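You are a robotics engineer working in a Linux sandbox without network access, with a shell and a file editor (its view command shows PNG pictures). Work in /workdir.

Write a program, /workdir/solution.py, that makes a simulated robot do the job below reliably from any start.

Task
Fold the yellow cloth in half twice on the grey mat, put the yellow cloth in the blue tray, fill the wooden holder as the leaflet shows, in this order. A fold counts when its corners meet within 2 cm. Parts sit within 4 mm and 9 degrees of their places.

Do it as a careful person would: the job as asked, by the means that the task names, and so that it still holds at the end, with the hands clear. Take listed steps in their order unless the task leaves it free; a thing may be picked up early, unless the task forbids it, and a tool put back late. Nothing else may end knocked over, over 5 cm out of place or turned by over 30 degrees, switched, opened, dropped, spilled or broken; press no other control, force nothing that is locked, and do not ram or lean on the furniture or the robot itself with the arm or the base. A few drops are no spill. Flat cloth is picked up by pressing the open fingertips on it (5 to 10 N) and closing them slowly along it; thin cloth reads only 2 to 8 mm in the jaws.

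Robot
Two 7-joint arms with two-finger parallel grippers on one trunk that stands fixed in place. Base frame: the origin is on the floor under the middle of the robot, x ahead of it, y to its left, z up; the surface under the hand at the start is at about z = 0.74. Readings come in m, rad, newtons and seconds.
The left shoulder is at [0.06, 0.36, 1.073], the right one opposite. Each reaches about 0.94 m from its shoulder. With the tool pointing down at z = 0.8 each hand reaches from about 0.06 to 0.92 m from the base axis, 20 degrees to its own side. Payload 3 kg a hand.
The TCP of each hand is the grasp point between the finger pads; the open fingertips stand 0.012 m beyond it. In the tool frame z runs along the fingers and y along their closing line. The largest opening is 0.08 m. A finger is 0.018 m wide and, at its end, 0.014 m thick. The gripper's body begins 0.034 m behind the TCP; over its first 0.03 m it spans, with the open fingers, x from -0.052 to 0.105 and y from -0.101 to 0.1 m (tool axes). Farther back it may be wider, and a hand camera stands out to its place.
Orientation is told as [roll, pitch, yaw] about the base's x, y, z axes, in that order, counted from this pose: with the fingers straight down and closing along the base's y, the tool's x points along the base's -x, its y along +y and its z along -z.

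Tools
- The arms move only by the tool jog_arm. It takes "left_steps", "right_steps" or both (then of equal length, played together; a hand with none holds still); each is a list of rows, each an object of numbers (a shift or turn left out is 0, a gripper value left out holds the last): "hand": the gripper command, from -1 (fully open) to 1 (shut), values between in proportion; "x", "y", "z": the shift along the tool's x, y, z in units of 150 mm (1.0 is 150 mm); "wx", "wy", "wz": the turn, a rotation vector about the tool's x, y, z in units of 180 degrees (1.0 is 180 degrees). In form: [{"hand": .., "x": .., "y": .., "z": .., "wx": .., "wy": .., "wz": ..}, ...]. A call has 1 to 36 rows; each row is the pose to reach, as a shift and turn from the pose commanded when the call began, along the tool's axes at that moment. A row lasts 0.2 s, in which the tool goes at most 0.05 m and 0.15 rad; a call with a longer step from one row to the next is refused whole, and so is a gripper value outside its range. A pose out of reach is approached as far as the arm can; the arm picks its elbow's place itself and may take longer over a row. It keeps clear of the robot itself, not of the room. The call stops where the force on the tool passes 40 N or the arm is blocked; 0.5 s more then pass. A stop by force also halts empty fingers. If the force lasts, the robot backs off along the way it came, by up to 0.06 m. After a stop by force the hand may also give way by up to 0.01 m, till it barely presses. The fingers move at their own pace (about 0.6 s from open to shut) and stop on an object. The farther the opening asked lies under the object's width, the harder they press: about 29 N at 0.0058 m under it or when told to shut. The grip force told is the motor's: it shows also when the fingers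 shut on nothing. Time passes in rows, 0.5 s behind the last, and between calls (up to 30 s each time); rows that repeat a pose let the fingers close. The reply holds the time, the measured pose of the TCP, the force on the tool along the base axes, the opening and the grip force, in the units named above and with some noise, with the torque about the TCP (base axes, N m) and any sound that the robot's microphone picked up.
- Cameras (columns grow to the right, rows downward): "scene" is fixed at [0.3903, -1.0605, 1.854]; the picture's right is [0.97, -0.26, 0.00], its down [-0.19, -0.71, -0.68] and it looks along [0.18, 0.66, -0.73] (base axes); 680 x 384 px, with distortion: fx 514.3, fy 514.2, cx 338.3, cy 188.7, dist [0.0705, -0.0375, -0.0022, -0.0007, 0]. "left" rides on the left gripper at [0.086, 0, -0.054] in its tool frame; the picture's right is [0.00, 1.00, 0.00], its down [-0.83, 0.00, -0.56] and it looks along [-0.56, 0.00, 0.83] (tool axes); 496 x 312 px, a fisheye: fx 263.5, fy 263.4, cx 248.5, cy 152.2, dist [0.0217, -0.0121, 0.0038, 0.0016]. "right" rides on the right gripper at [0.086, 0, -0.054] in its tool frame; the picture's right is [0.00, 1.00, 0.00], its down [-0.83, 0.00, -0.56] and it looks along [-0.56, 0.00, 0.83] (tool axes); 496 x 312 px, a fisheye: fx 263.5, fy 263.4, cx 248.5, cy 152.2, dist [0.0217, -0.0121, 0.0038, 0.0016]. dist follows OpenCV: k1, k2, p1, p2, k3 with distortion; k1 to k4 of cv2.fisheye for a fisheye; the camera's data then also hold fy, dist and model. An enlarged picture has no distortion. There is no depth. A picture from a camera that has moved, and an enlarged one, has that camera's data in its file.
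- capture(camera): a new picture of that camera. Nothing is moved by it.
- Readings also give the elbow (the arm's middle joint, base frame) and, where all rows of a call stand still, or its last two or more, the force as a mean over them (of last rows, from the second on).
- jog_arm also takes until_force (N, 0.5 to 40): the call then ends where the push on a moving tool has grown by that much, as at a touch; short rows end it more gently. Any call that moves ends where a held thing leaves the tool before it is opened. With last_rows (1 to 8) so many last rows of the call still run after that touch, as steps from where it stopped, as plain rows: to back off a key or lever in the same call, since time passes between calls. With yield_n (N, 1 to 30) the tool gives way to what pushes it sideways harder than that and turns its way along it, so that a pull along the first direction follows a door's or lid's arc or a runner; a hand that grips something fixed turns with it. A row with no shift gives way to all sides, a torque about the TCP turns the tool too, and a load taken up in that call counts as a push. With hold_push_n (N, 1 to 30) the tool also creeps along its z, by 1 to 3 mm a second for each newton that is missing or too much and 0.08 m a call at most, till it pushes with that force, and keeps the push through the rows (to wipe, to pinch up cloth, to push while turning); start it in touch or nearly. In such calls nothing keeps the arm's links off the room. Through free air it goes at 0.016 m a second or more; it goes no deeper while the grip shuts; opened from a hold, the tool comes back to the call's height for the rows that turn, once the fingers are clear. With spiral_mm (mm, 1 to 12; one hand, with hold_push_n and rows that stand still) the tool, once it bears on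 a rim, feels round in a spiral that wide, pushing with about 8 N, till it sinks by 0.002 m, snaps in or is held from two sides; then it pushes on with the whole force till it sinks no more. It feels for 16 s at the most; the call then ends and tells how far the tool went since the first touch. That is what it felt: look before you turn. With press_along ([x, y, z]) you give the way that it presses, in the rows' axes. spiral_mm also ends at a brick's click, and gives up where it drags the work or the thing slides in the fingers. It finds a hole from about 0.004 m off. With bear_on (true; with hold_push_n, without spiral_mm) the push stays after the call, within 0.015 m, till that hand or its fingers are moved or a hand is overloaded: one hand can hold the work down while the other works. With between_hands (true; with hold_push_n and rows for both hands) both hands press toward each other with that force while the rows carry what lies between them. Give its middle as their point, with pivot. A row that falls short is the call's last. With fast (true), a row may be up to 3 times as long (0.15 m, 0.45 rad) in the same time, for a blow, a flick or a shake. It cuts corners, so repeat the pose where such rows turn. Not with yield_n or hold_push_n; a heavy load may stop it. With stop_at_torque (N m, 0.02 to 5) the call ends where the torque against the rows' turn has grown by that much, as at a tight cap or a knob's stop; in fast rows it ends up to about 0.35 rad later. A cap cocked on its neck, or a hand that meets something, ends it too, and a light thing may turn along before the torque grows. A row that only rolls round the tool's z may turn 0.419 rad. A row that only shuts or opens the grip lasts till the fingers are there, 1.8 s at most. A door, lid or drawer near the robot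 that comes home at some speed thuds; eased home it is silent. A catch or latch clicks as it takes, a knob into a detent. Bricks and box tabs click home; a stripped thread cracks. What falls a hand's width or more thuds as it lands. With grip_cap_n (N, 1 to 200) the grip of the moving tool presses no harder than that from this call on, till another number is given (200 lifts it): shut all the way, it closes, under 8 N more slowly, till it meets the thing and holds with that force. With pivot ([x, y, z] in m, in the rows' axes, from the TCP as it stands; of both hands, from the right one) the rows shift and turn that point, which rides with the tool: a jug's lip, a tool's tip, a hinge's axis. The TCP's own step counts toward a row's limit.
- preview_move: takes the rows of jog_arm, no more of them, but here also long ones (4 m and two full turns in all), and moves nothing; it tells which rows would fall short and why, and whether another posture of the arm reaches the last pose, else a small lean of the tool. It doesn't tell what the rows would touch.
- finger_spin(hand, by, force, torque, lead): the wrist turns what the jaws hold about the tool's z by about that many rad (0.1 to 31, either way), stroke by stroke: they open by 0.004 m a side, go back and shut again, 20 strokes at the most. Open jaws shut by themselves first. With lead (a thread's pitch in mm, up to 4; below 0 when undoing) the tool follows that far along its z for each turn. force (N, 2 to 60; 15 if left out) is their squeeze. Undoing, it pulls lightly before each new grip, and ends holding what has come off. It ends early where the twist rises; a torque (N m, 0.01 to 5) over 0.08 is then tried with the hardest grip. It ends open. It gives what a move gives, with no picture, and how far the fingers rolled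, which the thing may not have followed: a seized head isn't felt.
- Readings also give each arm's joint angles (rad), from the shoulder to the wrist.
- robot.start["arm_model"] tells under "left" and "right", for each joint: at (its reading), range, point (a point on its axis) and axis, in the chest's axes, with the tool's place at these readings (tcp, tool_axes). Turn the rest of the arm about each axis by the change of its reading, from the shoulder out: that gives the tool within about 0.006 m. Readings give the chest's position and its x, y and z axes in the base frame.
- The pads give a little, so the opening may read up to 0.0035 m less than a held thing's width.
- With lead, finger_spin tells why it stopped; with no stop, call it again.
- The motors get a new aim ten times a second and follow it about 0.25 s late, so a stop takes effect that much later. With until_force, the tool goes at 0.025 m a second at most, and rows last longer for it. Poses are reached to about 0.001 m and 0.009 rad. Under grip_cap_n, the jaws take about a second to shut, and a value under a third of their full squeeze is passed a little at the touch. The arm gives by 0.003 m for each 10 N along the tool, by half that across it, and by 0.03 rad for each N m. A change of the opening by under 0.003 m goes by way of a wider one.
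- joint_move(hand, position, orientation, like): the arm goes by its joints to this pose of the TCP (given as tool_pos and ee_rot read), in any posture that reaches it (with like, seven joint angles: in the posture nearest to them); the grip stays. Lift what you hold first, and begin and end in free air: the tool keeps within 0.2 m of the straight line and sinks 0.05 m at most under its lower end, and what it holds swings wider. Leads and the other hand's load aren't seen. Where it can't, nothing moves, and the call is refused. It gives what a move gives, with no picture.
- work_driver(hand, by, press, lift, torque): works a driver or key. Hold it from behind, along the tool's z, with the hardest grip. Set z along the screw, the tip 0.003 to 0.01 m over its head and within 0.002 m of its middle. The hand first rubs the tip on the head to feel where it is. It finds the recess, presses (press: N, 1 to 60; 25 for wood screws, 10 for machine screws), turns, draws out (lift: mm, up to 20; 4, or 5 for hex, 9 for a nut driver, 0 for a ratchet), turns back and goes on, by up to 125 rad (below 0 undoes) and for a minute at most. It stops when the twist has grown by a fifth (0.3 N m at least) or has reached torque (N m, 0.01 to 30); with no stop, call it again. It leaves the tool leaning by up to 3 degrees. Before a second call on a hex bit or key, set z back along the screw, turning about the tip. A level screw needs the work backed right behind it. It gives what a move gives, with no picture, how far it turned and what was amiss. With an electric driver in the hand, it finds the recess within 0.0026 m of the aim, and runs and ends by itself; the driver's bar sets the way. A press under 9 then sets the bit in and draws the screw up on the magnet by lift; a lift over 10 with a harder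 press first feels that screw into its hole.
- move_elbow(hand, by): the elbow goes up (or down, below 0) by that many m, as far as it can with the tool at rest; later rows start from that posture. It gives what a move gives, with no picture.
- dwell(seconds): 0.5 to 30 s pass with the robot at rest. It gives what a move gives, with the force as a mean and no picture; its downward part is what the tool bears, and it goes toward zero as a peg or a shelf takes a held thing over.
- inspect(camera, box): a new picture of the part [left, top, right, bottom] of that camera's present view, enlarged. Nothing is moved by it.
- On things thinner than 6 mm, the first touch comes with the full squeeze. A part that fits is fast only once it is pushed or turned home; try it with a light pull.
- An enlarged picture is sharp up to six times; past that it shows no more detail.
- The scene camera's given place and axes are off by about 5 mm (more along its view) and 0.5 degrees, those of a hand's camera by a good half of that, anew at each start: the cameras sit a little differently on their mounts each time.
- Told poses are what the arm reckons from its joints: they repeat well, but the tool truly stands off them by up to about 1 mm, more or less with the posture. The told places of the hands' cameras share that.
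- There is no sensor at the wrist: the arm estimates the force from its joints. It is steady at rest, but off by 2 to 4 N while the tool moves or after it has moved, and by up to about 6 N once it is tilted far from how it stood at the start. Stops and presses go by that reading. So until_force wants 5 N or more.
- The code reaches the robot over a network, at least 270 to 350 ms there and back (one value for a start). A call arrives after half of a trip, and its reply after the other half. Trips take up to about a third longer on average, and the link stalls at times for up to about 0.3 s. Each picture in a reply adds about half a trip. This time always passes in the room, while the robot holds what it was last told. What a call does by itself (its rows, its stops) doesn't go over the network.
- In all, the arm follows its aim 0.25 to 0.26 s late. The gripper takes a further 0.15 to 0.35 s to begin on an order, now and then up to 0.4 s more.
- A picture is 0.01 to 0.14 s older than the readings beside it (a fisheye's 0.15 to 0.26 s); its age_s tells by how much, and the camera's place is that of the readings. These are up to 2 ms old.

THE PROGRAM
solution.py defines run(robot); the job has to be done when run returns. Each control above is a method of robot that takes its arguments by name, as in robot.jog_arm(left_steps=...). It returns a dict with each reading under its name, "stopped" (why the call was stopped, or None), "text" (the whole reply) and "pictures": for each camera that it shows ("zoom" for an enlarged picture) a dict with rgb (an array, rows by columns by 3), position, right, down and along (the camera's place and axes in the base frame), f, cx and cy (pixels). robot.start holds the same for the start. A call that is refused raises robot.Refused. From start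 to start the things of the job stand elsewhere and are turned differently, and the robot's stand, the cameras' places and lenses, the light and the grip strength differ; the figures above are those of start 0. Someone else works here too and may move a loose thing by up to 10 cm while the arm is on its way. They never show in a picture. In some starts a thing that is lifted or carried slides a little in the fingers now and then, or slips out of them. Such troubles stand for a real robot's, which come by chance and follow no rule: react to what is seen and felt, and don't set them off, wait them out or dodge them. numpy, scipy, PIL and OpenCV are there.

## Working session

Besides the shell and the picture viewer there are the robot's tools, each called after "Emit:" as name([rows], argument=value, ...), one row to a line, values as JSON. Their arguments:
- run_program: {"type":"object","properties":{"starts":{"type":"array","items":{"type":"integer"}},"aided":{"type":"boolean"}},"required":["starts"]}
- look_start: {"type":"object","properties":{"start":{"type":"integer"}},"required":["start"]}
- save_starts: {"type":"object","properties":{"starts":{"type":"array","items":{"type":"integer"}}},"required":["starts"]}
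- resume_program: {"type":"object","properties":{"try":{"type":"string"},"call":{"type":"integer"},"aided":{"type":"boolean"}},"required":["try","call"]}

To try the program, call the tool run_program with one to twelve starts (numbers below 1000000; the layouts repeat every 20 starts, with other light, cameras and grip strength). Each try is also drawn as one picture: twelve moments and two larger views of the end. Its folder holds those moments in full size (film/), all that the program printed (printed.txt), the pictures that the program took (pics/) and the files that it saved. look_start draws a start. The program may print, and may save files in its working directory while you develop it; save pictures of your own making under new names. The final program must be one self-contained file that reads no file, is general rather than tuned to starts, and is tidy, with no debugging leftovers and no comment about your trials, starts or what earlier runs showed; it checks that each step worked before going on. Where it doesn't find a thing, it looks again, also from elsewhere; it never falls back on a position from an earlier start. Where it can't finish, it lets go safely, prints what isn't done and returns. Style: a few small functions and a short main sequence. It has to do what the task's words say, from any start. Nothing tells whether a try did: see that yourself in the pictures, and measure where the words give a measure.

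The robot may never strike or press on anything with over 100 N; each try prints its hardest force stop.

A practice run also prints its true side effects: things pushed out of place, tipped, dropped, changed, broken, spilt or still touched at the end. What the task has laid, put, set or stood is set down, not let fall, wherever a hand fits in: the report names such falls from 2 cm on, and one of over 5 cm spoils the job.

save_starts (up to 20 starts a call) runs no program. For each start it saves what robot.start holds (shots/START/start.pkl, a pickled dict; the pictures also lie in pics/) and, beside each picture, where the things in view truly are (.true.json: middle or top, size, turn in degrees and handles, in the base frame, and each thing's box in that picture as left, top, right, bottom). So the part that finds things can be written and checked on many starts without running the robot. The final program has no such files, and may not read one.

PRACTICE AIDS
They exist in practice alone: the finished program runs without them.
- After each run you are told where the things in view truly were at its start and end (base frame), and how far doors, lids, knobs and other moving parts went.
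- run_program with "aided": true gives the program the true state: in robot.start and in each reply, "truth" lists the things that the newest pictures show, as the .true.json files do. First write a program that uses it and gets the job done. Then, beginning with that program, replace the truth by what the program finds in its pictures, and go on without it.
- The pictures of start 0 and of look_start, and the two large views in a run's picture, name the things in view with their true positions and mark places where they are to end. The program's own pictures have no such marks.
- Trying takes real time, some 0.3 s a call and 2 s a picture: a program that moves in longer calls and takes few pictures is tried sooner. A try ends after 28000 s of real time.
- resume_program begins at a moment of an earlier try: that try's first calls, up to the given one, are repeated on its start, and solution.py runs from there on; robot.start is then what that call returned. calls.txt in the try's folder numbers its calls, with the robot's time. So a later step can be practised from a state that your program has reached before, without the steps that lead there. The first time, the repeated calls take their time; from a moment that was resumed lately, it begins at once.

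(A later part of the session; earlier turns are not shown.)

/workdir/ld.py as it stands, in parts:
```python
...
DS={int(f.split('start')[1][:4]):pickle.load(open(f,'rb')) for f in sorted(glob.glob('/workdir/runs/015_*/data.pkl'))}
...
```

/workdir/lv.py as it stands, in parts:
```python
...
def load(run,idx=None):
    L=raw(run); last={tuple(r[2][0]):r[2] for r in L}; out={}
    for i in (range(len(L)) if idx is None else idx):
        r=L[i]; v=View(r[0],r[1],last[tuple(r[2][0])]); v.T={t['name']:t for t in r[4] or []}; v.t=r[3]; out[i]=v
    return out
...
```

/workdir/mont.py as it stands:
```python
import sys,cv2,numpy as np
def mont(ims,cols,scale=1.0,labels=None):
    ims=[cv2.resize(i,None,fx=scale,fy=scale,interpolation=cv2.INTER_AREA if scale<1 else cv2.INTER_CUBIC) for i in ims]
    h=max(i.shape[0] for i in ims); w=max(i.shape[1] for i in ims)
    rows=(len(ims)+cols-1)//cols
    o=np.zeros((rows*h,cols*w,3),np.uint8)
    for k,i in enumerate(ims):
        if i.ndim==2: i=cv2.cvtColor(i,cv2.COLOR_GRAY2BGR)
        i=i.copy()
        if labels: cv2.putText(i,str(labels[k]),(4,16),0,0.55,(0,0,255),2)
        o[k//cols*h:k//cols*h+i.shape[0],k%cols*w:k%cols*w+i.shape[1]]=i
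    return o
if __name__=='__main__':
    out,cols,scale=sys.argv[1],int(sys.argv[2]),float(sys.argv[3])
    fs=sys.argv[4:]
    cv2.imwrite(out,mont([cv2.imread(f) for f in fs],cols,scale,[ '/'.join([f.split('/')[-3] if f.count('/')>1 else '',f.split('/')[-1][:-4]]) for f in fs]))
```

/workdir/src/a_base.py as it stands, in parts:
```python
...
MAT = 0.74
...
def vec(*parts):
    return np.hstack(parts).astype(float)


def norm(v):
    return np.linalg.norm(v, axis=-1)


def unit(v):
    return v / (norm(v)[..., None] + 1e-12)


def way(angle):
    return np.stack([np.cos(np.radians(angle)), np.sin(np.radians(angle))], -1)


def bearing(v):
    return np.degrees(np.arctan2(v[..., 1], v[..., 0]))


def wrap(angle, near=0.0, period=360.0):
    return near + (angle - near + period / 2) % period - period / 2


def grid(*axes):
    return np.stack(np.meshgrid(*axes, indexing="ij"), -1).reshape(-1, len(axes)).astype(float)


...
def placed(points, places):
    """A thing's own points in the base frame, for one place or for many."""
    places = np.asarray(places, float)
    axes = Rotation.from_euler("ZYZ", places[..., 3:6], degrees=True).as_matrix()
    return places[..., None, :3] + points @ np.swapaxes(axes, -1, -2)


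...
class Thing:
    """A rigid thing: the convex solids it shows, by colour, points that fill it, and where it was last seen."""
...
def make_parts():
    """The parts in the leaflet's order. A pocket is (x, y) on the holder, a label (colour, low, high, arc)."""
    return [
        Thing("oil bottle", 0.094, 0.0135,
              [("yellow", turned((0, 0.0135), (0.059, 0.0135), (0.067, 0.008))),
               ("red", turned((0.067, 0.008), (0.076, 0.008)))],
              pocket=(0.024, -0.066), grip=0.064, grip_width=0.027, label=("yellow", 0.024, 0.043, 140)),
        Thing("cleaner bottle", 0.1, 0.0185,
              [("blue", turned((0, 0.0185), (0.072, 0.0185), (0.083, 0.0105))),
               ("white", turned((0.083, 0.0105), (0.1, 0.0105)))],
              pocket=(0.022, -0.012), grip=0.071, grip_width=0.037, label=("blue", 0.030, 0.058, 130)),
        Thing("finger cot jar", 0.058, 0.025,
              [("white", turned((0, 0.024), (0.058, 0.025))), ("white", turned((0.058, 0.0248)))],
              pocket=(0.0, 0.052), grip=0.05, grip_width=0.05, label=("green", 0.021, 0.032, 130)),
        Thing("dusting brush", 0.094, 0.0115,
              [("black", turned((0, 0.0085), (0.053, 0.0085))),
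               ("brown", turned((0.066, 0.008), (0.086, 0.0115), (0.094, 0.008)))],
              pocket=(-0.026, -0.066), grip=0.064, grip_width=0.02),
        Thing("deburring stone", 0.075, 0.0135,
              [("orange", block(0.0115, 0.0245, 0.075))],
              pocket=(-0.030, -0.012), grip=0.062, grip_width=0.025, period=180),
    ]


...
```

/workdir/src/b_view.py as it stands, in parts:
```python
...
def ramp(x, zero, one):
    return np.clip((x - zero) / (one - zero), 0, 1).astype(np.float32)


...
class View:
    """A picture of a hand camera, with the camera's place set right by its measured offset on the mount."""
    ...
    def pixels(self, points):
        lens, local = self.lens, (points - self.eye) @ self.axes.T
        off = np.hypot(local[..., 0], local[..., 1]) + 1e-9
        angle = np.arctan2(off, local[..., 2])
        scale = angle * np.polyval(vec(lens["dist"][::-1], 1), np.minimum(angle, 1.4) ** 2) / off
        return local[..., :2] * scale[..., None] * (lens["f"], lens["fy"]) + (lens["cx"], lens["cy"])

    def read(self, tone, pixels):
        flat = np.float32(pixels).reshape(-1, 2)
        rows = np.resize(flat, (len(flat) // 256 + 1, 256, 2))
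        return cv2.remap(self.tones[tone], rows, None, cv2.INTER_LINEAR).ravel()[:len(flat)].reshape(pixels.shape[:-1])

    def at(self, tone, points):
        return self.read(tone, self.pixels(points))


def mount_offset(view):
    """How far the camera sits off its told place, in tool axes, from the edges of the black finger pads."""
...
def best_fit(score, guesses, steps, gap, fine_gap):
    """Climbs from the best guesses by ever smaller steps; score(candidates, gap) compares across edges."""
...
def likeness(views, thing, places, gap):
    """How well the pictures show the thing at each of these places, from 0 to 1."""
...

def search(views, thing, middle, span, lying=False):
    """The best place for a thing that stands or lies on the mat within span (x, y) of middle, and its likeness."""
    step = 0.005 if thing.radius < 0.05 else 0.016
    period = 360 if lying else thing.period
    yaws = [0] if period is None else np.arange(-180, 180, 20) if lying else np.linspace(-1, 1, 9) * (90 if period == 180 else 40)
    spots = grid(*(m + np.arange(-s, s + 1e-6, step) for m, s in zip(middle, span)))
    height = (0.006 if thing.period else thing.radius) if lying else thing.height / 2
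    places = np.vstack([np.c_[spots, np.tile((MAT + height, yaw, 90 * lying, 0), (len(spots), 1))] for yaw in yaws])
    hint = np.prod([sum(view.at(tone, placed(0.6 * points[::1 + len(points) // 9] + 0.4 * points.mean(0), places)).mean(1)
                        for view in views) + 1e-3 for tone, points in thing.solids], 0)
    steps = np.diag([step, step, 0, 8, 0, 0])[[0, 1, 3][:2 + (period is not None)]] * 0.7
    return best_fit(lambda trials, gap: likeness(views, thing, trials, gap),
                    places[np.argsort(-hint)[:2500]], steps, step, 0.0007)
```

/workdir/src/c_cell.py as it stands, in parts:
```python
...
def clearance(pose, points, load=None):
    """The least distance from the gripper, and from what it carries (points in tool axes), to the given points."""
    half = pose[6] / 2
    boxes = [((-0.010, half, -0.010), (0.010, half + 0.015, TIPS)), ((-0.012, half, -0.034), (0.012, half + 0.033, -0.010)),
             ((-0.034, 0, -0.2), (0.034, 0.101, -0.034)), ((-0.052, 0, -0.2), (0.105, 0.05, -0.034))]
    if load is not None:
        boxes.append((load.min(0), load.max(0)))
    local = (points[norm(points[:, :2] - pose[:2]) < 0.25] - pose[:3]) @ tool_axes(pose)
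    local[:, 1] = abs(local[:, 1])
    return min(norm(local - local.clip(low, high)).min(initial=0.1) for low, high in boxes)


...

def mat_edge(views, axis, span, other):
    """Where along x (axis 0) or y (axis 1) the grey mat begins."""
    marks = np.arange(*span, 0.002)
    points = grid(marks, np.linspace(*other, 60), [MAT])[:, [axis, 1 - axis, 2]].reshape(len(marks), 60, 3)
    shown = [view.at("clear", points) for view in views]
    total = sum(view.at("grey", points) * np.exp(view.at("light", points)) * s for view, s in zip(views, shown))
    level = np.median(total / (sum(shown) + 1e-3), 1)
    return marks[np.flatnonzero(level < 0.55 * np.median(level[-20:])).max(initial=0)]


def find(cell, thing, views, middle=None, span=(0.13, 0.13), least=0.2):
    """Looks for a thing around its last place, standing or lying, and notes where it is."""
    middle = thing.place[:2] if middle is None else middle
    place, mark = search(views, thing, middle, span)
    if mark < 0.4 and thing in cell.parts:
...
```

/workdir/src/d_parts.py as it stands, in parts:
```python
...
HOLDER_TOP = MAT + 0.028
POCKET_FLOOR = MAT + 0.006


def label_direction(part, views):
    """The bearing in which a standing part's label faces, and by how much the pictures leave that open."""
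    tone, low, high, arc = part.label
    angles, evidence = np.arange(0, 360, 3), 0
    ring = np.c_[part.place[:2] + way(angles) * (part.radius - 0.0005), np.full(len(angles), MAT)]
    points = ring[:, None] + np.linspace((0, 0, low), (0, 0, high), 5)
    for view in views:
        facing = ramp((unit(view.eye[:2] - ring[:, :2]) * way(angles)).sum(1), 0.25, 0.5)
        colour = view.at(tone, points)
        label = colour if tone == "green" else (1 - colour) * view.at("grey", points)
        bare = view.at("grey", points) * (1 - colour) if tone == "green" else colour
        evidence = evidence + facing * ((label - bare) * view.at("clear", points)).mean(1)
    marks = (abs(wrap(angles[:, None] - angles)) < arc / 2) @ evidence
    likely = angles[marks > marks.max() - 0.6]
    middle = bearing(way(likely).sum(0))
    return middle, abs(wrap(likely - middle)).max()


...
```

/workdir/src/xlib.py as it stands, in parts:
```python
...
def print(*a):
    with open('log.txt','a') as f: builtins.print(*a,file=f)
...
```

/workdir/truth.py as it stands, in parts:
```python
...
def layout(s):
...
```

```bash
cd /workdir && cat lv.py ld.py truth.py t1.py && cat src/xlib.py src/e5.py
```

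```text
import pickle,glob,cv2,numpy as np,time,sys
from mont import mont
exec(''.join(open(f).read() for f in sorted(glob.glob('/workdir/src/[a-f]_*.py'))))
np.set_printoptions(precision=4,suppress=True,linewidth=200)
def log(cell,*a): pass
def seen(*a): pass
def truth(*a): return {}
def raw(run):
    f=open(glob.glob(f'/workdir/runs/{run}/views.pkl')[0],'rb'); L=[]
    while True:
        try: L.append(pickle.load(f))
        except EOFError: return L
def load(run,idx=None):
    L=raw(run); last={tuple(r[2][0]):r[2] for r in L}; out={}
    for i in (range(len(L)) if idx is None else idx):
        r=L[i]; v=View(r[0],r[1],last[tuple(r[2][0])]); v.T={t['name']:t for t in r[4] or []}; v.t=r[3]; out[i]=v
    return out
def bgr(v): return cv2.cvtColor(v.lens['rgb'],cv2.COLOR_RGB2BGR)
def draw(im,v,thing,place,col=(255,0,255)):
    for _,p in thing.solids: cv2.polylines(im,[cv2.convexHull((v.pixels(placed(p,place))*16).round().astype(np.int32))],True,col,1,cv2.LINE_AA,4)
    return im
def shade(v):
    im=bgr(v); e=cv2.Canny((v.tones['clear']*255).astype(np.uint8),50,100); im[e>0]=(0,255,0); return im
if __name__=='__main__':
    ims=[];lab=[]
    for a in sys.argv[2:]:
        run,idx=a.split(':'); run=run.replace('/','_start')
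        for i,v in load(run,[int(k) for k in idx.split(',')]).items(): ims.append(bgr(v)); lab.append(f'{a.split(":")[0]} v{i}')
    c=int(sys.argv[1]); cv2.imwrite('v/a.png',mont(ims,c,min(1,3.2/c),lab))
import pickle,glob,cv2,numpy as np
from mont import mont
np.set_printoptions(precision=4,suppress=True,linewidth=200)
DS={int(f.split('start')[1][:4]):pickle.load(open(f,'rb')) for f in sorted(glob.glob('/workdir/runs/015_*/data.pkl'))}
def bgr(p): return cv2.cvtColor(p['rgb'] if isinstance(p,dict) else p,cv2.COLOR_RGB2BGR)
NAMES=('finger cot jar','cleaner bottle','oil bottle','dusting brush','deburring stone')
import pickle,json,glob,re
def layout(s):
    T={}
    for d in glob.glob('/workdir/shots/*'):
        if int(d.split('/')[-1])%20==s%20:
            for f in glob.glob(d+'/pics/*.true.json'):
                for t in json.load(open(f))['things']: T[t['name']]=t
    m=T['grey mat']['top']
    T.setdefault('wooden holder',{'centre':[m[0]-.075,m[1]-.33,.754],'yaw':-90})
    return T
from ld import *
import time
exec(open('src/a_base.py').read()+open('src/b_view.py').read())
Q=pickle.load(open('Q.pkl','rb'))
def topose(c):
    p,R=c['tool']; z=R[:,2]; lean=unit(z[:2])*np.degrees(np.arccos(np.clip(-z[2],-1,1))); F=leaning(lean).T@R@FINGERS_DOWN
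    return vec(p,bearing(F[:2,0]),lean,c['w'])
def views(s):
    D,T=DS[s]; m={k:mount_offset(View(D[k],topose(D[k]),np.zeros(3))) for k in('s1l','s2l','s1r','s2r')}
    return m,{k:View(c,topose(c),(m['s1l']+m['s2l'])/2 if k[-1]=='l' else (m['s1r']+m['s2r'])/2) for k,c in D.items() if 'dist' in c}
if __name__=='__main__':
  for s,(D,T) in DS.items():
    t=time.time(); m,W=views(s); S=[W[k] for k in m]
    print(s,'mount',*[np.round(v*1e3,1) for v in m.values()],np.round(Q[s][:3]*1e3,1))
    o=''
    for p in make_parts():
        c=np.array(T[p.name]['centre'][:2]); q,sc=search(S,p,(.66,-.25),(.28,.38)); o+=f'| {p.name[:3]} {norm(q[:2]-c)*1e3:.0f} {sc:.2f}'
        for j in '01':
            q,sc=search([W[p.name+j]],p,c,(.12,.12)); o+=f' {np.round((q[:2]-c)*1e3,1)} {sc:.2f}'
        if p.period: o+=f' {wrap(q[3]-T[p.name]["yaw"]-90,0,180):.1f}'
    print('  ',o); o=''
    for p,n,mid,sp in zip(make_furniture(),('wooden holder','cloth tray','leaflet'),((.72,-.25),(.72,.35),(1.,-.25)),((.25,.25),(.3,.3),(.2,.25))):
        q,sc=search(S,p,mid,sp); c=np.array((T[n].get('centre') or T[n]['top'])[:2]); o+=f'| {n} {np.round((q[:2]-c)*1e3,1)} {wrap(q[3]-T[n]["yaw"]-90,0,p.period):.1f} {sc:.2f}'
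    print('  ',o,round(time.time()-t,1))
import numpy as np, time, cv2, pickle
from scipy.spatial.transform import Rotation as Rot, Slerp
np.set_printoptions(precision=4,suppress=True,linewidth=200)
R0=np.diag([-1.,1.,-1.])
def ori(yaw=0.,lean=(0,0)):
    """yaw in degrees; lean = horizontal direction (deg magnitude) in which the fingers point"""
    R=Rot.from_euler('z',yaw,degrees=True).as_matrix()@R0
    return Rot.from_rotvec(np.radians([lean[1],-lean[0],0])).as_matrix()@R
def V(*a): return np.hstack(a).astype(float)
class Bot:
    def __init__(s,robot):
        s.robot=robot; s.r=robot.start; s.t0=time.time()
    def pose(s,h):
        return np.array(s.r[h+'_tool_pos']),Rot.from_euler('xyz',s.r[h+'_ee_rot']).as_matrix()@R0
    def truth(s,n='yellow cloth'):
        for t in s.r['truth']:
            if t['name']==n: return t
    def corners(s): return np.array(s.truth()['own_corners'])
    def log(s,m):
        r=s.r
        print(f"[{r['t']:.0f}s/{time.time()-s.t0:.0f}] {m} stop={r['stopped']} L",r['left_tool_pos'],r['left_width'],r['left_ft_force'],'R',r['right_tool_pos'],r['right_width'],r['right_ft_force'])
        if 'truth' in r and s.truth(): t=s.truth(); print('      ',t['own_corners'],t['top_z'],t['lies_open'])
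    def move(s,paths,step=0.04,turn=0.13,**kw):
        """paths: hand -> list of (p,R,width) with None for unchanged"""
        cur={h:s.pose(h) for h in paths}; rows={h:[] for h in paths}
        for k in range(len(next(iter(paths.values())))):
            n=1; seg={}
            for h in paths:
                p,R,w=paths[h][k]
                p=cur[h][0] if p is None else np.array(p,float); R=cur[h][1] if R is None else R
                rv=Rot.from_matrix(R@cur[h][1].T).as_rotvec()
                n=max(n,int(np.ceil(np.linalg.norm(p-cur[h][0])/step)),int(np.ceil(np.linalg.norm(rv)/turn)))
                seg[h]=(p,R,w,rv)
            for h,(p,R,w,rv) in seg.items():
                for i in range(1,n+1):
                    rows[h].append((cur[h][0]+(p-cur[h][0])*i/n,Rot.from_rotvec(rv*i/n).as_matrix()@cur[h][1],w))
                cur[h]=(p,R)
        N=len(next(iter(rows.values())))
        a=0
        while a<N:
            b=min(N,a+36)
            for h in rows:
                R0_=s.pose(h)[1]
                for i in range(a,b):
                    if Rot.from_matrix(R0_.T@rows[h][i][1]).magnitude()>2.8: b=i;break
            args={}
            for h in rows:
                p0,R0_=s.pose(h); st=[]
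                for p,R,w in rows[h][a:b]:
                    d=R0_.T@(p-p0)/0.15; rv=Rot.from_matrix(R0_.T@R).as_rotvec()/np.pi
                    row=dict(zip(('x','y','z','wx','wy','wz'),map(float,(*d,*rv))))
                    if w is not None: row['hand']=float(np.clip(1-w/0.04,-1,1))
                    st.append(row)
                args[h+'_steps']=st
            s.r=s.robot.jog_arm(**args,**kw)
            if s.r['stopped']: print('STOP',s.r['stopped']); break
            a=b
        return s.r
    def go(s,h,p=None,R=None,w=None,**kw): return s.move({h:[(p,R,w)]},**kw)
    def cap(s,c): return s.robot.capture(camera=c)['pictures'][c]
    def zoom_at(s,c,P,rad):
        cam=s.cam(c); uv=project(cam,np.array([P],float))[0]; k=cam['f']*rad/np.linalg.norm(cam['position']-P)
        H,W=cam['rgb'].shape[:2]
        box=[max(0,uv[0]-k*1.3),max(0,uv[1]-k),min(W,uv[0]+k*1.3),min(H,uv[1]+k)]
        try: return s.robot.inspect(camera=c,box=[int(v) for v in box])['pictures']['zoom']
        except s.robot.Refused as e: print('refused',e)
    def cam(s,c):
        st=s.robot.start; cam=dict(st['pictures'][c])
        if c=='scene': return cam
        p0=np.array(st[c+'_tool_pos']);Ra=Rot.from_euler('xyz',st[c+'_ee_rot']).as_matrix()@R0
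        p,R=s.pose(c); D=R@Ra.T
        cam['position']=p+D@(cam['position']-p0)
        for k in('right','down','along'): cam[k]=D@cam[k]
        return cam
def project(cam,P):
    Q=(P-cam['position'])@np.array([cam['right'],cam['down'],cam['along']]).T
    if cam.get('model')=='fisheye':
        r=np.hypot(Q[...,0],Q[...,1])+1e-12; th=np.arctan2(r,Q[...,2]); k=cam['dist']
        sc=th*(1+k[0]*th**2+k[1]*th**4+k[2]*th**6+k[3]*th**8)/r; x,y=Q[...,0]*sc,Q[...,1]*sc
    else:
        x,y=Q[...,0]/Q[...,2],Q[...,1]/Q[...,2]
        if 'dist' in cam:
            k=cam['dist']; r2=x*x+y*y; g=1+k[0]*r2+k[1]*r2**2+k[4]*r2**3
            x,y=x*g+2*k[2]*x*y+k[3]*(r2+2*x*x),y*g+k[2]*(r2+2*y*y)+2*k[3]*x*y
    return np.stack([cam['cx']+cam['f']*x,cam['cy']+cam.get('fy',cam['f'])*y],-1)
def pinch(b,h,xy,R,w=0.04,push=7,z=0.752):
    b.move({h:[(V(xy,0.80),R,w),(V(xy,z+0.012),R,w)]})
    b.go(h,V(xy,z-0.01),R,until_force=6,step=0.003); b.log('touch')
    b.move({h:[(None,None,x) for x in list(np.linspace(w,0,9))+[0,0]]},hold_push_n=push); b.log('pinched')
import builtins
def print(*a):
    with open('log.txt','a') as f: builtins.print(*a,file=f)
L10=[0.4073,0.6712,0.4081,0.4805,0.4831,0.6186,0.4823,0.4812,0.654,0.55,0.5895,0.5195]
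def variant(robot): return L10.index(robot.start['left_tool_pos'][0])
LAY={(0.63,0.097):(0,.1),(0.545,0.014):(10,.09),(0.729,0.059):(8,.06),(0.607,-0.014):(16,.05),(0.652,0.016):(14,.08),(0.714,0.106):(7,.11),(0.791,0.09):(4,.15),(0.775,0.117):(2,.12)}
def unit(v): return v/np.linalg.norm(v)
def outline(cam,c):
    xs=c[0]+np.arange(0.17,-0.17,-0.001);ys=c[1]+np.arange(0.17,-0.17,-0.001)
    uv=project(cam,np.stack(np.broadcast_arrays(xs[:,None],ys[None],0.742),-1)).astype(np.float32)
    hsv=cv2.cvtColor(cv2.remap(cam['rgb'],uv[...,0],uv[...,1],cv2.INTER_LINEAR),cv2.COLOR_RGB2HSV)
    m=((hsv[...,0]>18)&(hsv[...,0]<35)&(hsv[...,1]>110)).astype(np.uint8)
    k=max(cv2.findContours(m,0,1)[0],key=len)[:,0]
    return np.c_[xs[k[:,1]],ys[k[:,0]]]
def yaw_for(d,near):
    a=np.degrees(np.arctan2(d[1],d[0]))-90
    return near+(a-near+90)%180-90
def edge_pinch(b,h,tip,d,near,w=0.04,gap=0.005,push=7,z=0.752):
    R=ori(yaw_for(d,near)); g=tip+d*(w/2-gap)
    b.move({h:[(V(g,0.86),R,w),(V(g,z+0.012),R,w)]})
    b.go(h,V(g,z-0.01),R,until_force=6,step=0.003)
    b.move({h:[(None,None,x) for x in list(np.linspace(w,0,9))[1:]+[0,0]]},hold_push_n=push)
    b.go(h,V(g,0.775),step=0.01)
    print('PINCH',h,w,b.r[h+'_width']); b.log('pinched')
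    b.zoom_at(h,b.pose(h)[0]-V(0,0,.01),0.04)
    return b.r[h+'_width']>0.0006
def top_look(b,c):
    b.move({'left':[(V(c[0]-0.0,c[1],0.98),ori(0,(-15,0)),0.08)],'right':[(V(b.pose('right')[0][0],min(b.pose('right')[0][1],c[1]-0.27),0.98),ori(0),0.08)]})
    b.move({'left':[(None,None,None)]})
    b.log('look'); return b.zoom_at('left',V(c,0.74),0.13)
# mode: 1 inner finger still, 0 symmetric, -1 outer still ; lean factor ; w ; inset ; carry
VAR=[(1,1,.035,.035,'open'),(-1,1,.035,.035,'spine'),(0,1,.035,.02,'open'),(1,0,.035,.05,'spine'),(1,1,.026,.035,'apex'),(1,1,.045,.05,'corner'),(-1,1,.026,.02,'open'),(0,1.6,.035,.035,'spine')]
def epinch(b,h,tip,d,near,w,mode,leanf,layers=1,gap=0.005,push=6,shot=True):
    lean=np.degrees(0.002*layers/(w+.014))*leanf
    R=ori(yaw_for(d,near),d*lean); g=tip+d*(w/2-gap); z=0.752+0.001*layers
    b.move({h:[(V(g,0.84),R,w),(V(g,z+0.008),R,w)]})
    b.go(h,V(g,z-0.01),R,until_force=6,step=0.003)
    p=b.pose(h)[0]; m=mode if mode else 0.1
    b.move({h:[(p+V(d*m*(w-x)/2,0),R,x) for x in list(np.linspace(w,0,9))[1:]]+[(None,None,0)]*2},hold_push_n=push)
    if shot: b.zoom_at(h,b.pose(h)[0]-V(0,0,.01),0.05)
    p2=b.pose(h)[0]; b.go(h,p2+V(0,0,.012),ori(yaw_for(d,near)),step=0.01)
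    print('PINCH',h,w,b.r[h+'_width'],'z',p[2],p2[2]); b.log('pinched')
    return b.r[h+'_width']>0.0006
def run(robot):
    b=Bot(robot); b.log('start'); v=VAR[variant(robot)]; print('VAR',v); mode,leanf,pw,inset,carry=v
    cen=np.array(b.truth()['centre'][:2]); lay,yc=LAY[tuple(cen)]
    x0=b.truth('grey mat')['top'][0]-0.34; tray=b.truth('cloth tray')
    O=outline(robot.start['pictures']['left'],cen); C=b.corners()[:,:2]
    e=unit(C[3]-C[2]); n=V(e[1],-e[0]); off=V(.007,-.014)
    def two(pts,w,RL=None,RR=None,**kw):
        return b.move({'left':[(V(x,yc+w/2,z),RL,None) for x,z in pts],'right':[(V(x,yc-w/2,z),RR,None) for x,z in pts]},**kw)
    for k in range(3):
        if epinch(b,'left',b.corners()[3,:2]-e*.01,n,-90,.04,mode,leanf,shot=False): break
    b.go('left',b.pose('left')[0]+V(e*.04,0.01),ori(-90))
    for k in range(3):
        if epinch(b,'right',b.corners()[2,:2]+off,unit(.5*n+e),-45,.04,mode,leanf,shot=False): break
    two([(x0+.12,1.1),(x0-0.04,1.1)],0.19,ori(-90),ori(-50),step=0.03); b.log('hang')
    two([(x0-0.04,1.1)],0.285,until_force=5,step=.004); b.log('stretch')
    w=b.pose('left')[0][1]-b.pose('right')[0][1]-0.008; print('W',w+.008)
    two([(x0-0.04,0.92),(x0+0.19,0.92),(x0+.27,0.775)],w,step=0.02); b.log('laid')
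    b.move({h:[(None,None,0.04)]*2+[(b.pose(h)[0]+V(0,0,.12),None,None)] for h in('left','right')})
    top_look(b,V(x0+.15,yc))
    C=b.corners()[:,:2]; e=unit(C[0]-C[1]); n=V(e[1],-e[0]); L=np.linalg.norm(C[0]-C[1]); print('EDGE',L,C[:2,0]-x0)
    b.go('right',V(C[1]-e*.1,.95),ori(90))
    for h,i,s in (('left',0,1),('right',1,-1)):
        for k in range(3):
            if epinch(b,h,b.corners()[i,:2]-e*s*inset,n,-90*s,pw,mode,leanf): break
    w=L-2*inset-.002
    two([(x0+.14,1.08),(x0-0.04,1.08)],w,ori(-90),ori(90),step=0.03); b.log('hang')
    two([(x0-0.04,0.92),(x0+0.19,0.92)],w,step=0.02); b.log('dragged')
    b.cap('left')
    C=b.corners()[:,:2]; e=unit(C[3]-C[2]); n=V(e[1],-e[0]); m=(C[3]+C[2])/2; print('EDGE',np.linalg.norm(C[3]-C[2]),C[2:,0]-x0)
    g=pw-.005
    prof=[(.17,.11),(.12,.105),(g+.04,.06),(g+.005,.02),(g-.002,.008)]
    b.move({h:[(V(m+n*a+s*e*w/2,0.752+z),None,None) for a,z in prof] for h,s in(('left',1),('right',-1))},step=0.015); b.log('fold1')
    b.move({h:[(b.pose(h)[0]+V(-n*x/2,x*.1),None,x) for x in(.01,.02,.03,.04,.05,.06,.06)]+[(b.pose(h)[0]+V(-n*.03,.12),None,None)] for h in('left','right')},step=.02)
    top_look(b,V(x0+.12,yc))
    C=b.corners(); print('FOLD1',C[0]-C[3],C[1]-C[2]); C=C[:,:2]
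    tip=(C[3]+C[0])/2+n*0.06; tgt=(C[2]+C[1])/2+n*.06
    L=np.linalg.norm(tgt-tip)
    epinch(b,'left',tip+e*abs((C[3]-C[0])@e)/2,-e,0,pw+.005,mode,leanf,2)
    g=pw
    prof=[(L-.05,.05),(L-.09,.09),(L/2,.11),(.10,.095),(g+.03,.06),(g+.005,.03),(g-.005,.014)]
    b.move({'left':[(V(tgt+e*a,0.752+z),None,None) for a,z in prof]},step=0.015); b.log('fold2')
    b.move({'left':[(b.pose('left')[0]+V(-e*x/2,x*.1),None,x) for x in(.01,.02,.03,.04,.05,.06,.06)]+[(b.pose('left')[0]+V(-e*.03,.12),None,None)]},step=.02)
    top_look(b,V(x0+.12,yc-.06))
    C=b.corners(); print('FOLD2',C[3]-C[2],C[0]-C[2],C[1]-C[2],b.truth()['top_z'],b.truth()['lies_open']); C=C[:,:2]
    c=n*(C@n).mean()+e*(C@e).min()
    tip,d={'open':(c+n*.05,e),'spine':(c+n*.07+e*.145,-e),'apex':(c+n*.14+e*.14,unit(-e-n)),'corner':(c,unit(e+n))}[carry]
    epinch(b,'left',tip,d,0,0.05,mode,leanf,3,gap=.008)
    ln=0.145 if carry in('open','spine') else 0.2; ln-=.04
    p=b.pose('left')[0][:2]; T=np.array(tray['top'][:2]); far=T+d*(ln+.04)/2
    b.move({'left':[(V(p+d*ln*.3,.752+ln*.7),None,None),(V(p+d*ln*.8,.752+ln),None,None),(V(p+d*ln*.8,.81+ln),None,None),(V(far+d*.01,.81+ln),None,None)]},step=.015); b.log('carried')
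    b.zoom_at('scene',V(far,.85),0.12)
    b.move({'left':[(V(far+d*.01,.765+ln),None,None),(V(far-d*.05,.756+ln-.025),None,None),(V(far-d*ln*.8,.756+ln*.4),None,None),(V(far-d*ln,.768),None,None)]},step=.012); b.log('laid')
    b.move({'left':[(b.pose('left')[0]+V(-d*x/4,x*.2),None,x) for x in(.01,.02,.03,.04,.05,.06,.06)]+[(b.pose('left')[0]+V(-d*.02,.12),None,None)]},step=.02)
    top_look(b,T)
    C=b.corners(); print('FOLD3',C[3]-C[2],C[0]-C[2],C[1]-C[2],b.truth()['top_z'],b.truth()['lies_open'])
```

View /workdir/start0/pics/000_scene.png

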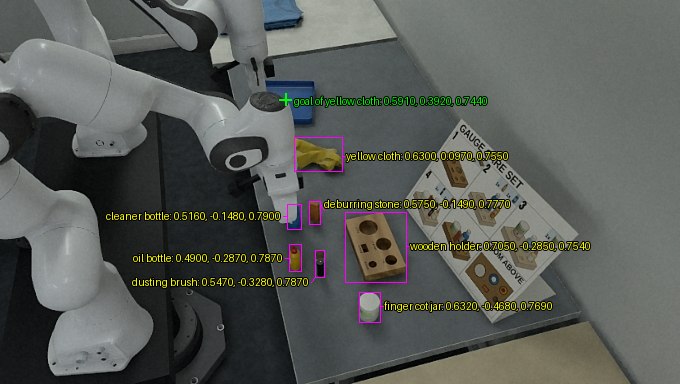

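```bash
cd /workdir && cat > t1.py <<'E'
from ld import *
import time,os
exec(''.join(open(f).read() for f in sorted(glob.glob('/workdir/src/[a-f]_*.py'))))
def log(*a): pass
def seen(*a): pass
def truth(*a): return {}
def mnt(c):
    p,R=c['tool']; return [(c['position']-p)@R,np.array([c[k] for k in("right","down","along")])@R,np.zeros(3)]
MO=pickle.load(open('MO.pkl','rb')) if os.path.exists('MO.pkl') else {}
def views(s,only=None):
    D,T=DS[s]
    if s not in MO:
        MO[s]={h:np.mean([mount_offset(View(D[k+h],D[k+h]['w'],mnt(D[k+h]))) for k in('s1','s2')],0) for h in 'lr'}; pickle.dump(MO,open('MO.pkl','wb'))
    return {k:View(c,c['w'],mnt(c)[:2]+[MO[s]['l' if k[-1]=='l' else 'r']]) for k,c in D.items() if 'dist' in c and 'tool' in c and (only is None or k.startswith(only))}
E
cat > t2.py <<'E'
from t1 import *
rows=[]
for part in make_parts()[:3]:
    acc=0;wt=0
    ang=np.arange(-180,180,1.0); zs=np.arange(0.075,0,-0.0005)
    for s,(D,T) in DS.items():
        t=T[part.name]
        for k,v in views(s,part.name).items():
            q,_=search([v],part,t['centre'][:2],(.01,.01))
            a=ang+t['yaw']+90+180
            P=np.concatenate([np.broadcast_to(q[:2]+way(a)*(part.radius-.0005),(len(zs),360,2)),np.broadcast_to(zs[:,None,None],(len(zs),360,1))],-1)
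            px=v.pixels(P).astype(np.float32); im=cv2.remap(v.lens['rgb'],px,None,cv2.INTER_LINEAR)
            w=ramp((unit(v.eye[:2]-P[...,:2])*way(a)).sum(-1),.3,.6)*v.at('clear',P)
            acc=acc+im*w[...,None]; wt=wt+w[...,None]
    rows.append(cv2.resize((acc/(wt+1e-3)).astype(np.uint8),None,fx=2,fy=1.2))
im=cv2.cvtColor(np.vstack(rows),cv2.COLOR_RGB2BGR)
for x in range(0,720,60): im[::8,x]=(0,0,255)
cv2.imwrite('v/a.png',im)
E
python3 t2.py
```

```text
(no output)
```

View /workdir/v/a.png

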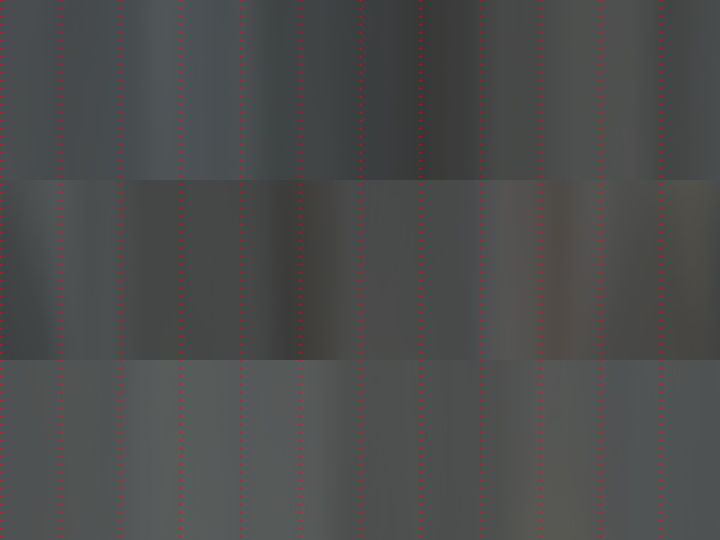

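```bash
cd /workdir && sed -i 's/zs=np.arange(0.075,0,-0.0005)/zs=MAT+np.arange(0.075,0,-0.0005)/' t2.py && python3 t2.py
```

```text
(no output)
```

View /workdir/v/a.png

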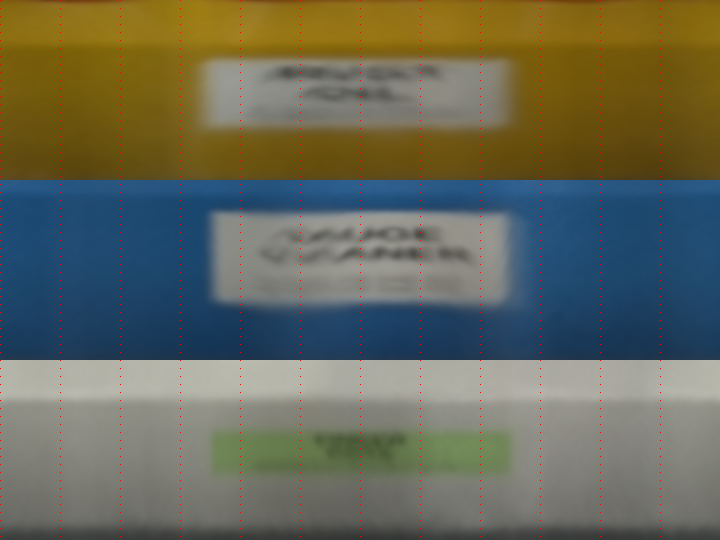

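```bash
cd /workdir && python3 - <<'E'
import re
def sub(f,a,b):
    s=open(f).read(); assert a in s,(f,a); open(f,'w').write(s.replace(a,b))
sub('src/a_base.py','label=("yellow", 0.024, 0.043, 140)','label=("yellow", 0.025, 0.047)')
sub('src/a_base.py','label=("blue", 0.030, 0.058, 130)','label=("blue", 0.028, 0.058)')
sub('src/a_base.py','label=("green", 0.021, 0.032, 130)','label=("green", 0.031, 0.042)')
sub('src/a_base.py','a label (colour, low, high, arc)','a label (colour, low, high)')
sub('src/d_parts.py','tone, low, high, arc = part.label','tone, low, high = part.label')
sub('src/d_parts.py','< arc / 2)','<= LABEL_ARC / 2)')
sub('src/d_parts.py','POCKET_FLOOR = MAT + 0.006\n','POCKET_FLOOR = MAT + 0.006\nLABEL_ARC = 150\n')
E
cat > ed.py <<'E'
def sub(f,a,b):
    f='/workdir/src/'+{'a':'a_base','b':'b_view','c':'c_cell','d':'d_parts','e':'e_cloth','f':'f_main'}.get(f,f)+'.py'
    s=open(f).read(); assert s.count(a)==1,(f,a,s.count(a)); open(f,'w').write(s.replace(a,b))
def fun(f,name,new):
    """replace a top-level function"""
    import re
    f='/workdir/src/'+{'a':'a_base','b':'b_view','c':'c_cell','d':'d_parts','e':'e_cloth','f':'f_main'}.get(f,f)+'.py'
    s=open(f).read(); m=re.search(r'^def '+name+r'\(.*?(?=\n\n\n|\n*\Z)',s,re.S|re.M); assert m,name
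    open(f,'w').write(s[:m.start()]+new.strip('\n')+s[m.end():] if new.strip() else s[:m.start()]+s[m.end()+3:])
E
cat > t3.py <<'E'
from t1 import *
for part in make_parts()[:3]:
    o=[]
    for s,(D,T) in DS.items():
        t=T[part.name]
        for k,v in views(s,part.name).items():
            part.place,_=search([v],part,t['centre'][:2],(.01,.01))
            f,d=label_direction(part,[v]); rel=wrap(t['yaw']+270-bearing(v.eye[:2]-part.place[:2]))
            o.append((round(rel),round(wrap(f-t['yaw']-270)),round(d)))
    print(part.name,sorted(o))
E
python3 t3.py
```

```text
oil bottle [(-174, -8, 44), (-143, -36, 44), (-117, -10, 4), (-114, -13, 3), (-106, -8, 3), (-104, -8, 4), (-91, -6, 2), (-74, -3, 3), (-63, -2, 2), (-44, 1, 3), (-18, 20, 16), (-7, 7, 15), (-5, 4, 16), (10, -8, 16), (34, -2, 3), (35, -2, 3), (37, -2, 4), (47, 0, 2), (61, 3, 3), (134, 46, 42), (135, 46, 42), (146, 34, 42), (146, 34, 44), (161, 18, 42)]
cleaner bottle [(-170, -11, 45), (-163, -16, 45), (-162, -17, 45), (-121, -8, 3), (-121, -6, 2), (-109, -4, 2), (-108, -2, 2), (-35, 10, 3), (-24, 22, 20), (-20, 20, 20), (-13, 11, 18), (-8, 8, 18), (-7, 7, 18), (-2, 1, 18), (64, 0, 2), (65, 0, 2), (76, 2, 2), (87, 0, 2), (89, 4, 0), (96, 2, 2), (98, 4, 2), (98, 6, 2), (138, 42, 46), (159, 22, 45)]
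finger cot jar [(-160, -20, 50), (-125, -2, 4), (-123, -2, 3), (-115, 2, 2), (-88, 0, 0), (-60, -1, 0), (-35, -1, 0), (-32, 0, 2), (11, -12, 24), (19, -16, 24), (24, 0, 4), (42, 0, 2), (62, 1, 0), (66, 1, 0), (68, 0, 2), (71, 2, 2), (119, 0, 2), (124, 2, 3), (136, 44, 50), (141, 38, 50), (145, 36, 50), (163, 18, 50), (165, 14, 50), (172, 8, 50)]
```

```bash
cd /workdir && cat > t4.py <<'E'
from t1 import *
from truth import layout
ims=[]
for s in list(DS)[:12]:
    W=views(s,('s1','s2')); m=layout(s)['grey mat']['top']; x0=m[0]-.34; y0=m[1]-.63
    row=[]
    for k in ('s1l','s1r','s2l','s2r'):
        v=W[k]; P=grid(x0+np.arange(.1,-.1,-.004),np.arange(.6,-.8,-.004),[MAT]).reshape(50,-1,3)
        row.append(cv2.remap(bgr(v.lens),v.pixels(P).astype(np.float32),None,1))
    ims.append(np.vstack([np.hstack(row),np.full((2,1400,3),255,np.uint8)]))
    print(s,x0,y0,layout(s)['grey mat']['yaw'],[W[k].eye[:2] for k in ('s1l','s2r')])
cv2.imwrite('v/a.png',np.vstack(ims))
E
python3 t4.py
```

```text
1000 0.44 -0.585 -90.0 [array([0.4294, 0.2988]), array([ 0.5139, -0.4205])]
1001 0.48999999999999994 -0.585 -90.0 [array([0.4307, 0.3037]), array([ 0.5119, -0.4154])]
1002 0.5900000000000001 -0.535 -90.0 [array([0.4338, 0.2986]), array([ 0.5134, -0.4194])]
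1003 0.54 -0.585 -90.0 [array([0.4321, 0.2982]), array([ 0.5101, -0.4179])]
1004 0.5900000000000001 -0.535 -90.0 [array([0.4292, 0.3016]), array([ 0.5107, -0.4181])]
1005 0.48999999999999994 -0.585 -90.0 [array([0.4303, 0.3022]), array([ 0.5118, -0.4145])]
1006 0.44 -0.585 -90.0 [array([0.4292, 0.3003]), array([ 0.5111, -0.4209])]
1007 0.54 -0.585 -90.0 [array([0.4313, 0.2992]), array([ 0.5123, -0.4162])]
1008 0.54 -0.635 -90.0 [array([0.4302, 0.2991]), array([ 0.5143, -0.4225])]
1009 0.54 -0.635 -90.0 [array([0.4336, 0.295 ]), array([ 0.5093, -0.4181])]
1012 0.48999999999999994 -0.635 -90.0 [array([0.4324, 0.3002]), array([ 0.5114, -0.4172])]
1019 0.48999999999999994 -0.535 -90.0 [array([0.4296, 0.3   ]), array([ 0.509, -0.419])]
```

View /workdir/v/a.png

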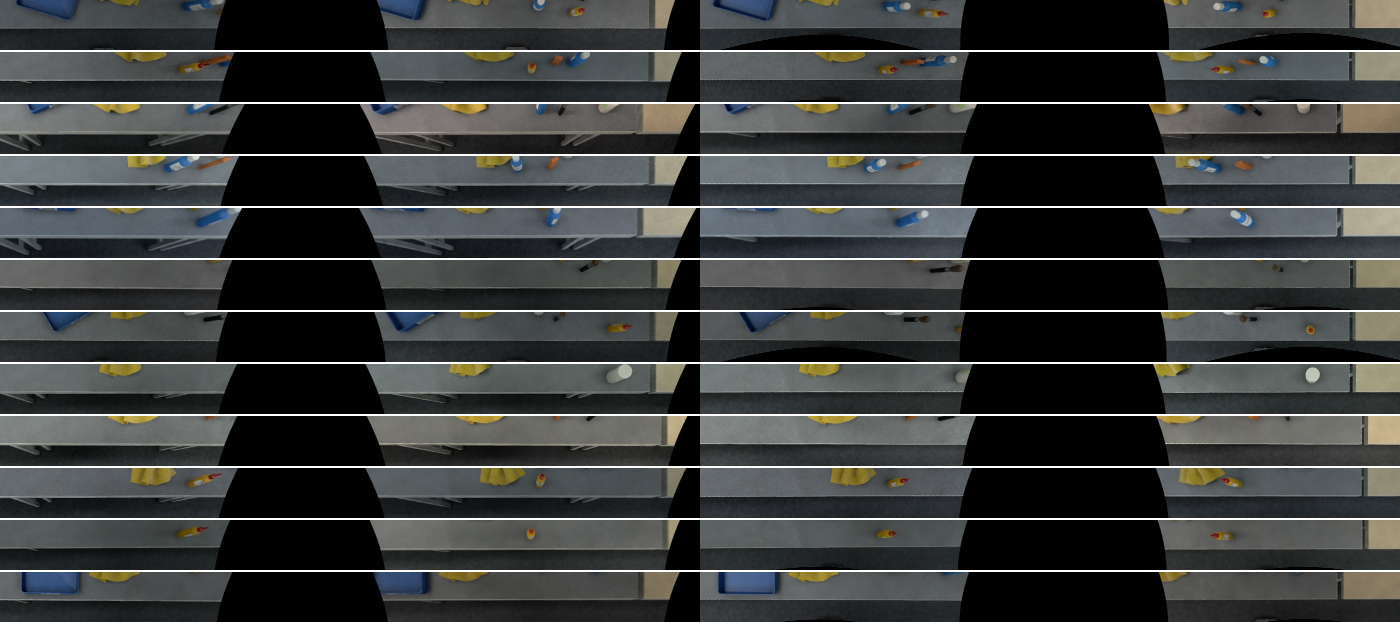

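```bash
cd /workdir && python3 - <<'E'
from ed import *
fun('c','mat_edge','''
def mat_edge(views, axis, span, other):
    """Where along x (axis 0) or y (axis 1) the picture steps from dark up to the grey of the mat."""
    marks = np.arange(*span, 0.002)
    points = grid(marks, np.linspace(*other, 60), [MAT])[:, [axis, 1 - axis, 2]].reshape(len(marks), 60, 3)
    total = weight = 0
    for view in views:
        light, clear = view.at("light", points), view.at("clear", points)
        shown = clear[4:] * clear[:-4]
        total += (shown * np.tanh(3 * (light[4:] - light[:-4])) * view.at("grey", points[4:])).sum(1)
        weight += shown.sum(1)
    steps = total / (weight + 10)
    return marks[np.flatnonzero(steps > 0.7 * steps.max()).max() + 1]
''')
fun('b','search','''
def search(views, thing, middle, span, lying=False):
    """The best place for a thing that stands or lies on the mat within span (x, y) of middle, and its likeness."""
    step = 0.005 if thing.radius < 0.05 else 0.016
    period = 360 if lying else thing.period
    yaws = range(0, 360, 20) if lying else {None: [0], 180: range(-90, 90, 20)}.get(period, range(-40, 41, 10))
    spots = grid(*(m + np.arange(-s, s + 1e-6, step) for m, s in zip(middle, span)), [0])
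    height = (0.006 if thing.period else thing.radius) if lying else thing.height / 2
    guesses = []
    for yaw in yaws:
        place, hint = vec(0, 0, MAT + height, yaw, 90 * lying, 0), 1
        for tone, points in thing.solids:
            probes = points.mean(0) + (0.6 * (points - points.mean(0)) if step > 0.01 else np.zeros((1, 3)))
            hint *= 1e-3 + sum(view.at(tone, spots[:, None] + placed(probes, place)).mean(1) for view in views)
        guesses.append(np.c_[hint, place + np.pad(spots, ((0, 0), (0, 3)))])
    guesses = np.vstack(guesses)
    steps = np.diag([step, step, 0, 8, 0, 0])[[0, 1, 3][:2 + (period is not None)]] * 0.7
    return best_fit(lambda trials, gap: likeness(views, thing, trials, gap),
                    guesses[np.argsort(-guesses[:, 0])[:1500], 1:], steps, step, 0.0007)
''')
sub('c','(0.012, half + 0.033, -0.010)','(0.012, half + 0.027, -0.010)')
s=open('src/a_base.py').read()
a=s.index('        Thing("dusting brush"'); b=s.index('        Thing("deburring stone"'); c=s.index('    ]\n',b)
open('src/a_base.py','w').write(s[:a]+s[b:c]+s[a:b]+s[c:])
E
cat > t4.py <<'E'
from t1 import *
from truth import layout
for s,(D,T) in DS.items():
    t=time.time()
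    W=views(s,('s1','s2')); m=layout(s)['grey mat']['top']; x0=m[0]-.34; y0=m[1]-.63; S=list(W.values())
    f=mat_edge([W['s1l'],W['s1r']],0,(.3,.72),(-.3,.55)); r=mat_edge(S,1,(-.8,-.3),(f+.02,f+.25))
    o=f'{s} {f-x0:.3f} {r-y0:.3f} '
    for p in make_parts():
        c=np.array(T[p.name]['centre'][:2]); q,sc=search(S,p,(f+.22,-.2),(.22,.45)); q2,s2=search(S,p,(f+.22,-.2),(.22,.45),True); o+=f'| {p.name[:3]} {norm(q[:2]-c)*1e3:.0f} {sc:.2f} {s2:.2f}'
    print(o,round(time.time()-t,1))
E
python3 t4.py
```

```text
1000 -0.010 -0.009 | oil 0 0.61 0.22| cle 1 0.58 0.13| fin 1 0.55 0.18| deb 1 0.80 0.29| dus 0 0.59 0.23 7.7
1001 -0.012 -0.009 | oil 2 0.54 0.17| cle 1 0.57 0.14| fin 1 0.41 0.19| deb 1 0.78 0.21| dus 0 0.60 0.22 7.2
1002 -0.018 -0.011 | oil 1 0.37 0.17| cle 1 0.55 0.17| fin 1 0.50 0.22| deb 0 0.65 0.18| dus 1 0.57 0.23 8.8
1003 -0.014 -0.009 | oil 1 0.49 0.24| cle 2 0.54 0.14| fin 1 0.40 0.29| deb 1 0.73 0.19| dus 1 0.46 0.13 7.1
1004 -0.018 -0.011 | oil 1 0.51 0.24| cle 1 0.43 0.12| fin 4 0.22 0.23| deb 0 0.64 0.23| dus 3 0.33 0.18 7.1
1005 -0.012 -0.015 | oil 4 0.49 0.25| cle 3 0.59 0.14| fin 3 0.50 0.20| deb 4 0.67 0.20| dus 3 0.53 0.21 7.6
1006 -0.012 -0.011 | oil 3 0.54 0.33| cle 3 0.61 0.16| fin 2 0.58 0.25| deb 3 0.75 0.23| dus 2 0.63 0.24 8.3
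1007 -0.016 -0.011 | oil 1 0.66 0.24| cle 1 0.60 0.35| fin 1 0.62 0.28| deb 0 0.77 0.25| dus 1 0.67 0.27 7.9
1008 -0.016 -0.009 | oil 3 0.44 0.19| cle 3 0.46 0.12| fin 2 0.46 0.19| deb 1 0.70 0.17| dus 1 0.55 0.19 8.1
1009 -0.016 -0.009 | oil 2 0.55 0.17| cle 0 0.59 0.13| fin 1 0.55 0.19| deb 0 0.75 0.26| dus 1 0.59 0.20 8.1
1012 -0.016 -0.011 | oil 5 0.39 0.19| cle 4 0.39 0.16| fin 6 0.45 0.21| deb 5 0.43 0.11| dus 3 0.53 0.27 8.7
1019 -0.012 -0.013 | oil 3 0.48 0.15| cle 3 0.59 0.18| fin 2 0.53 0.14| deb 3 0.48 0.16| dus 2 0.46 0.15 7.8
```

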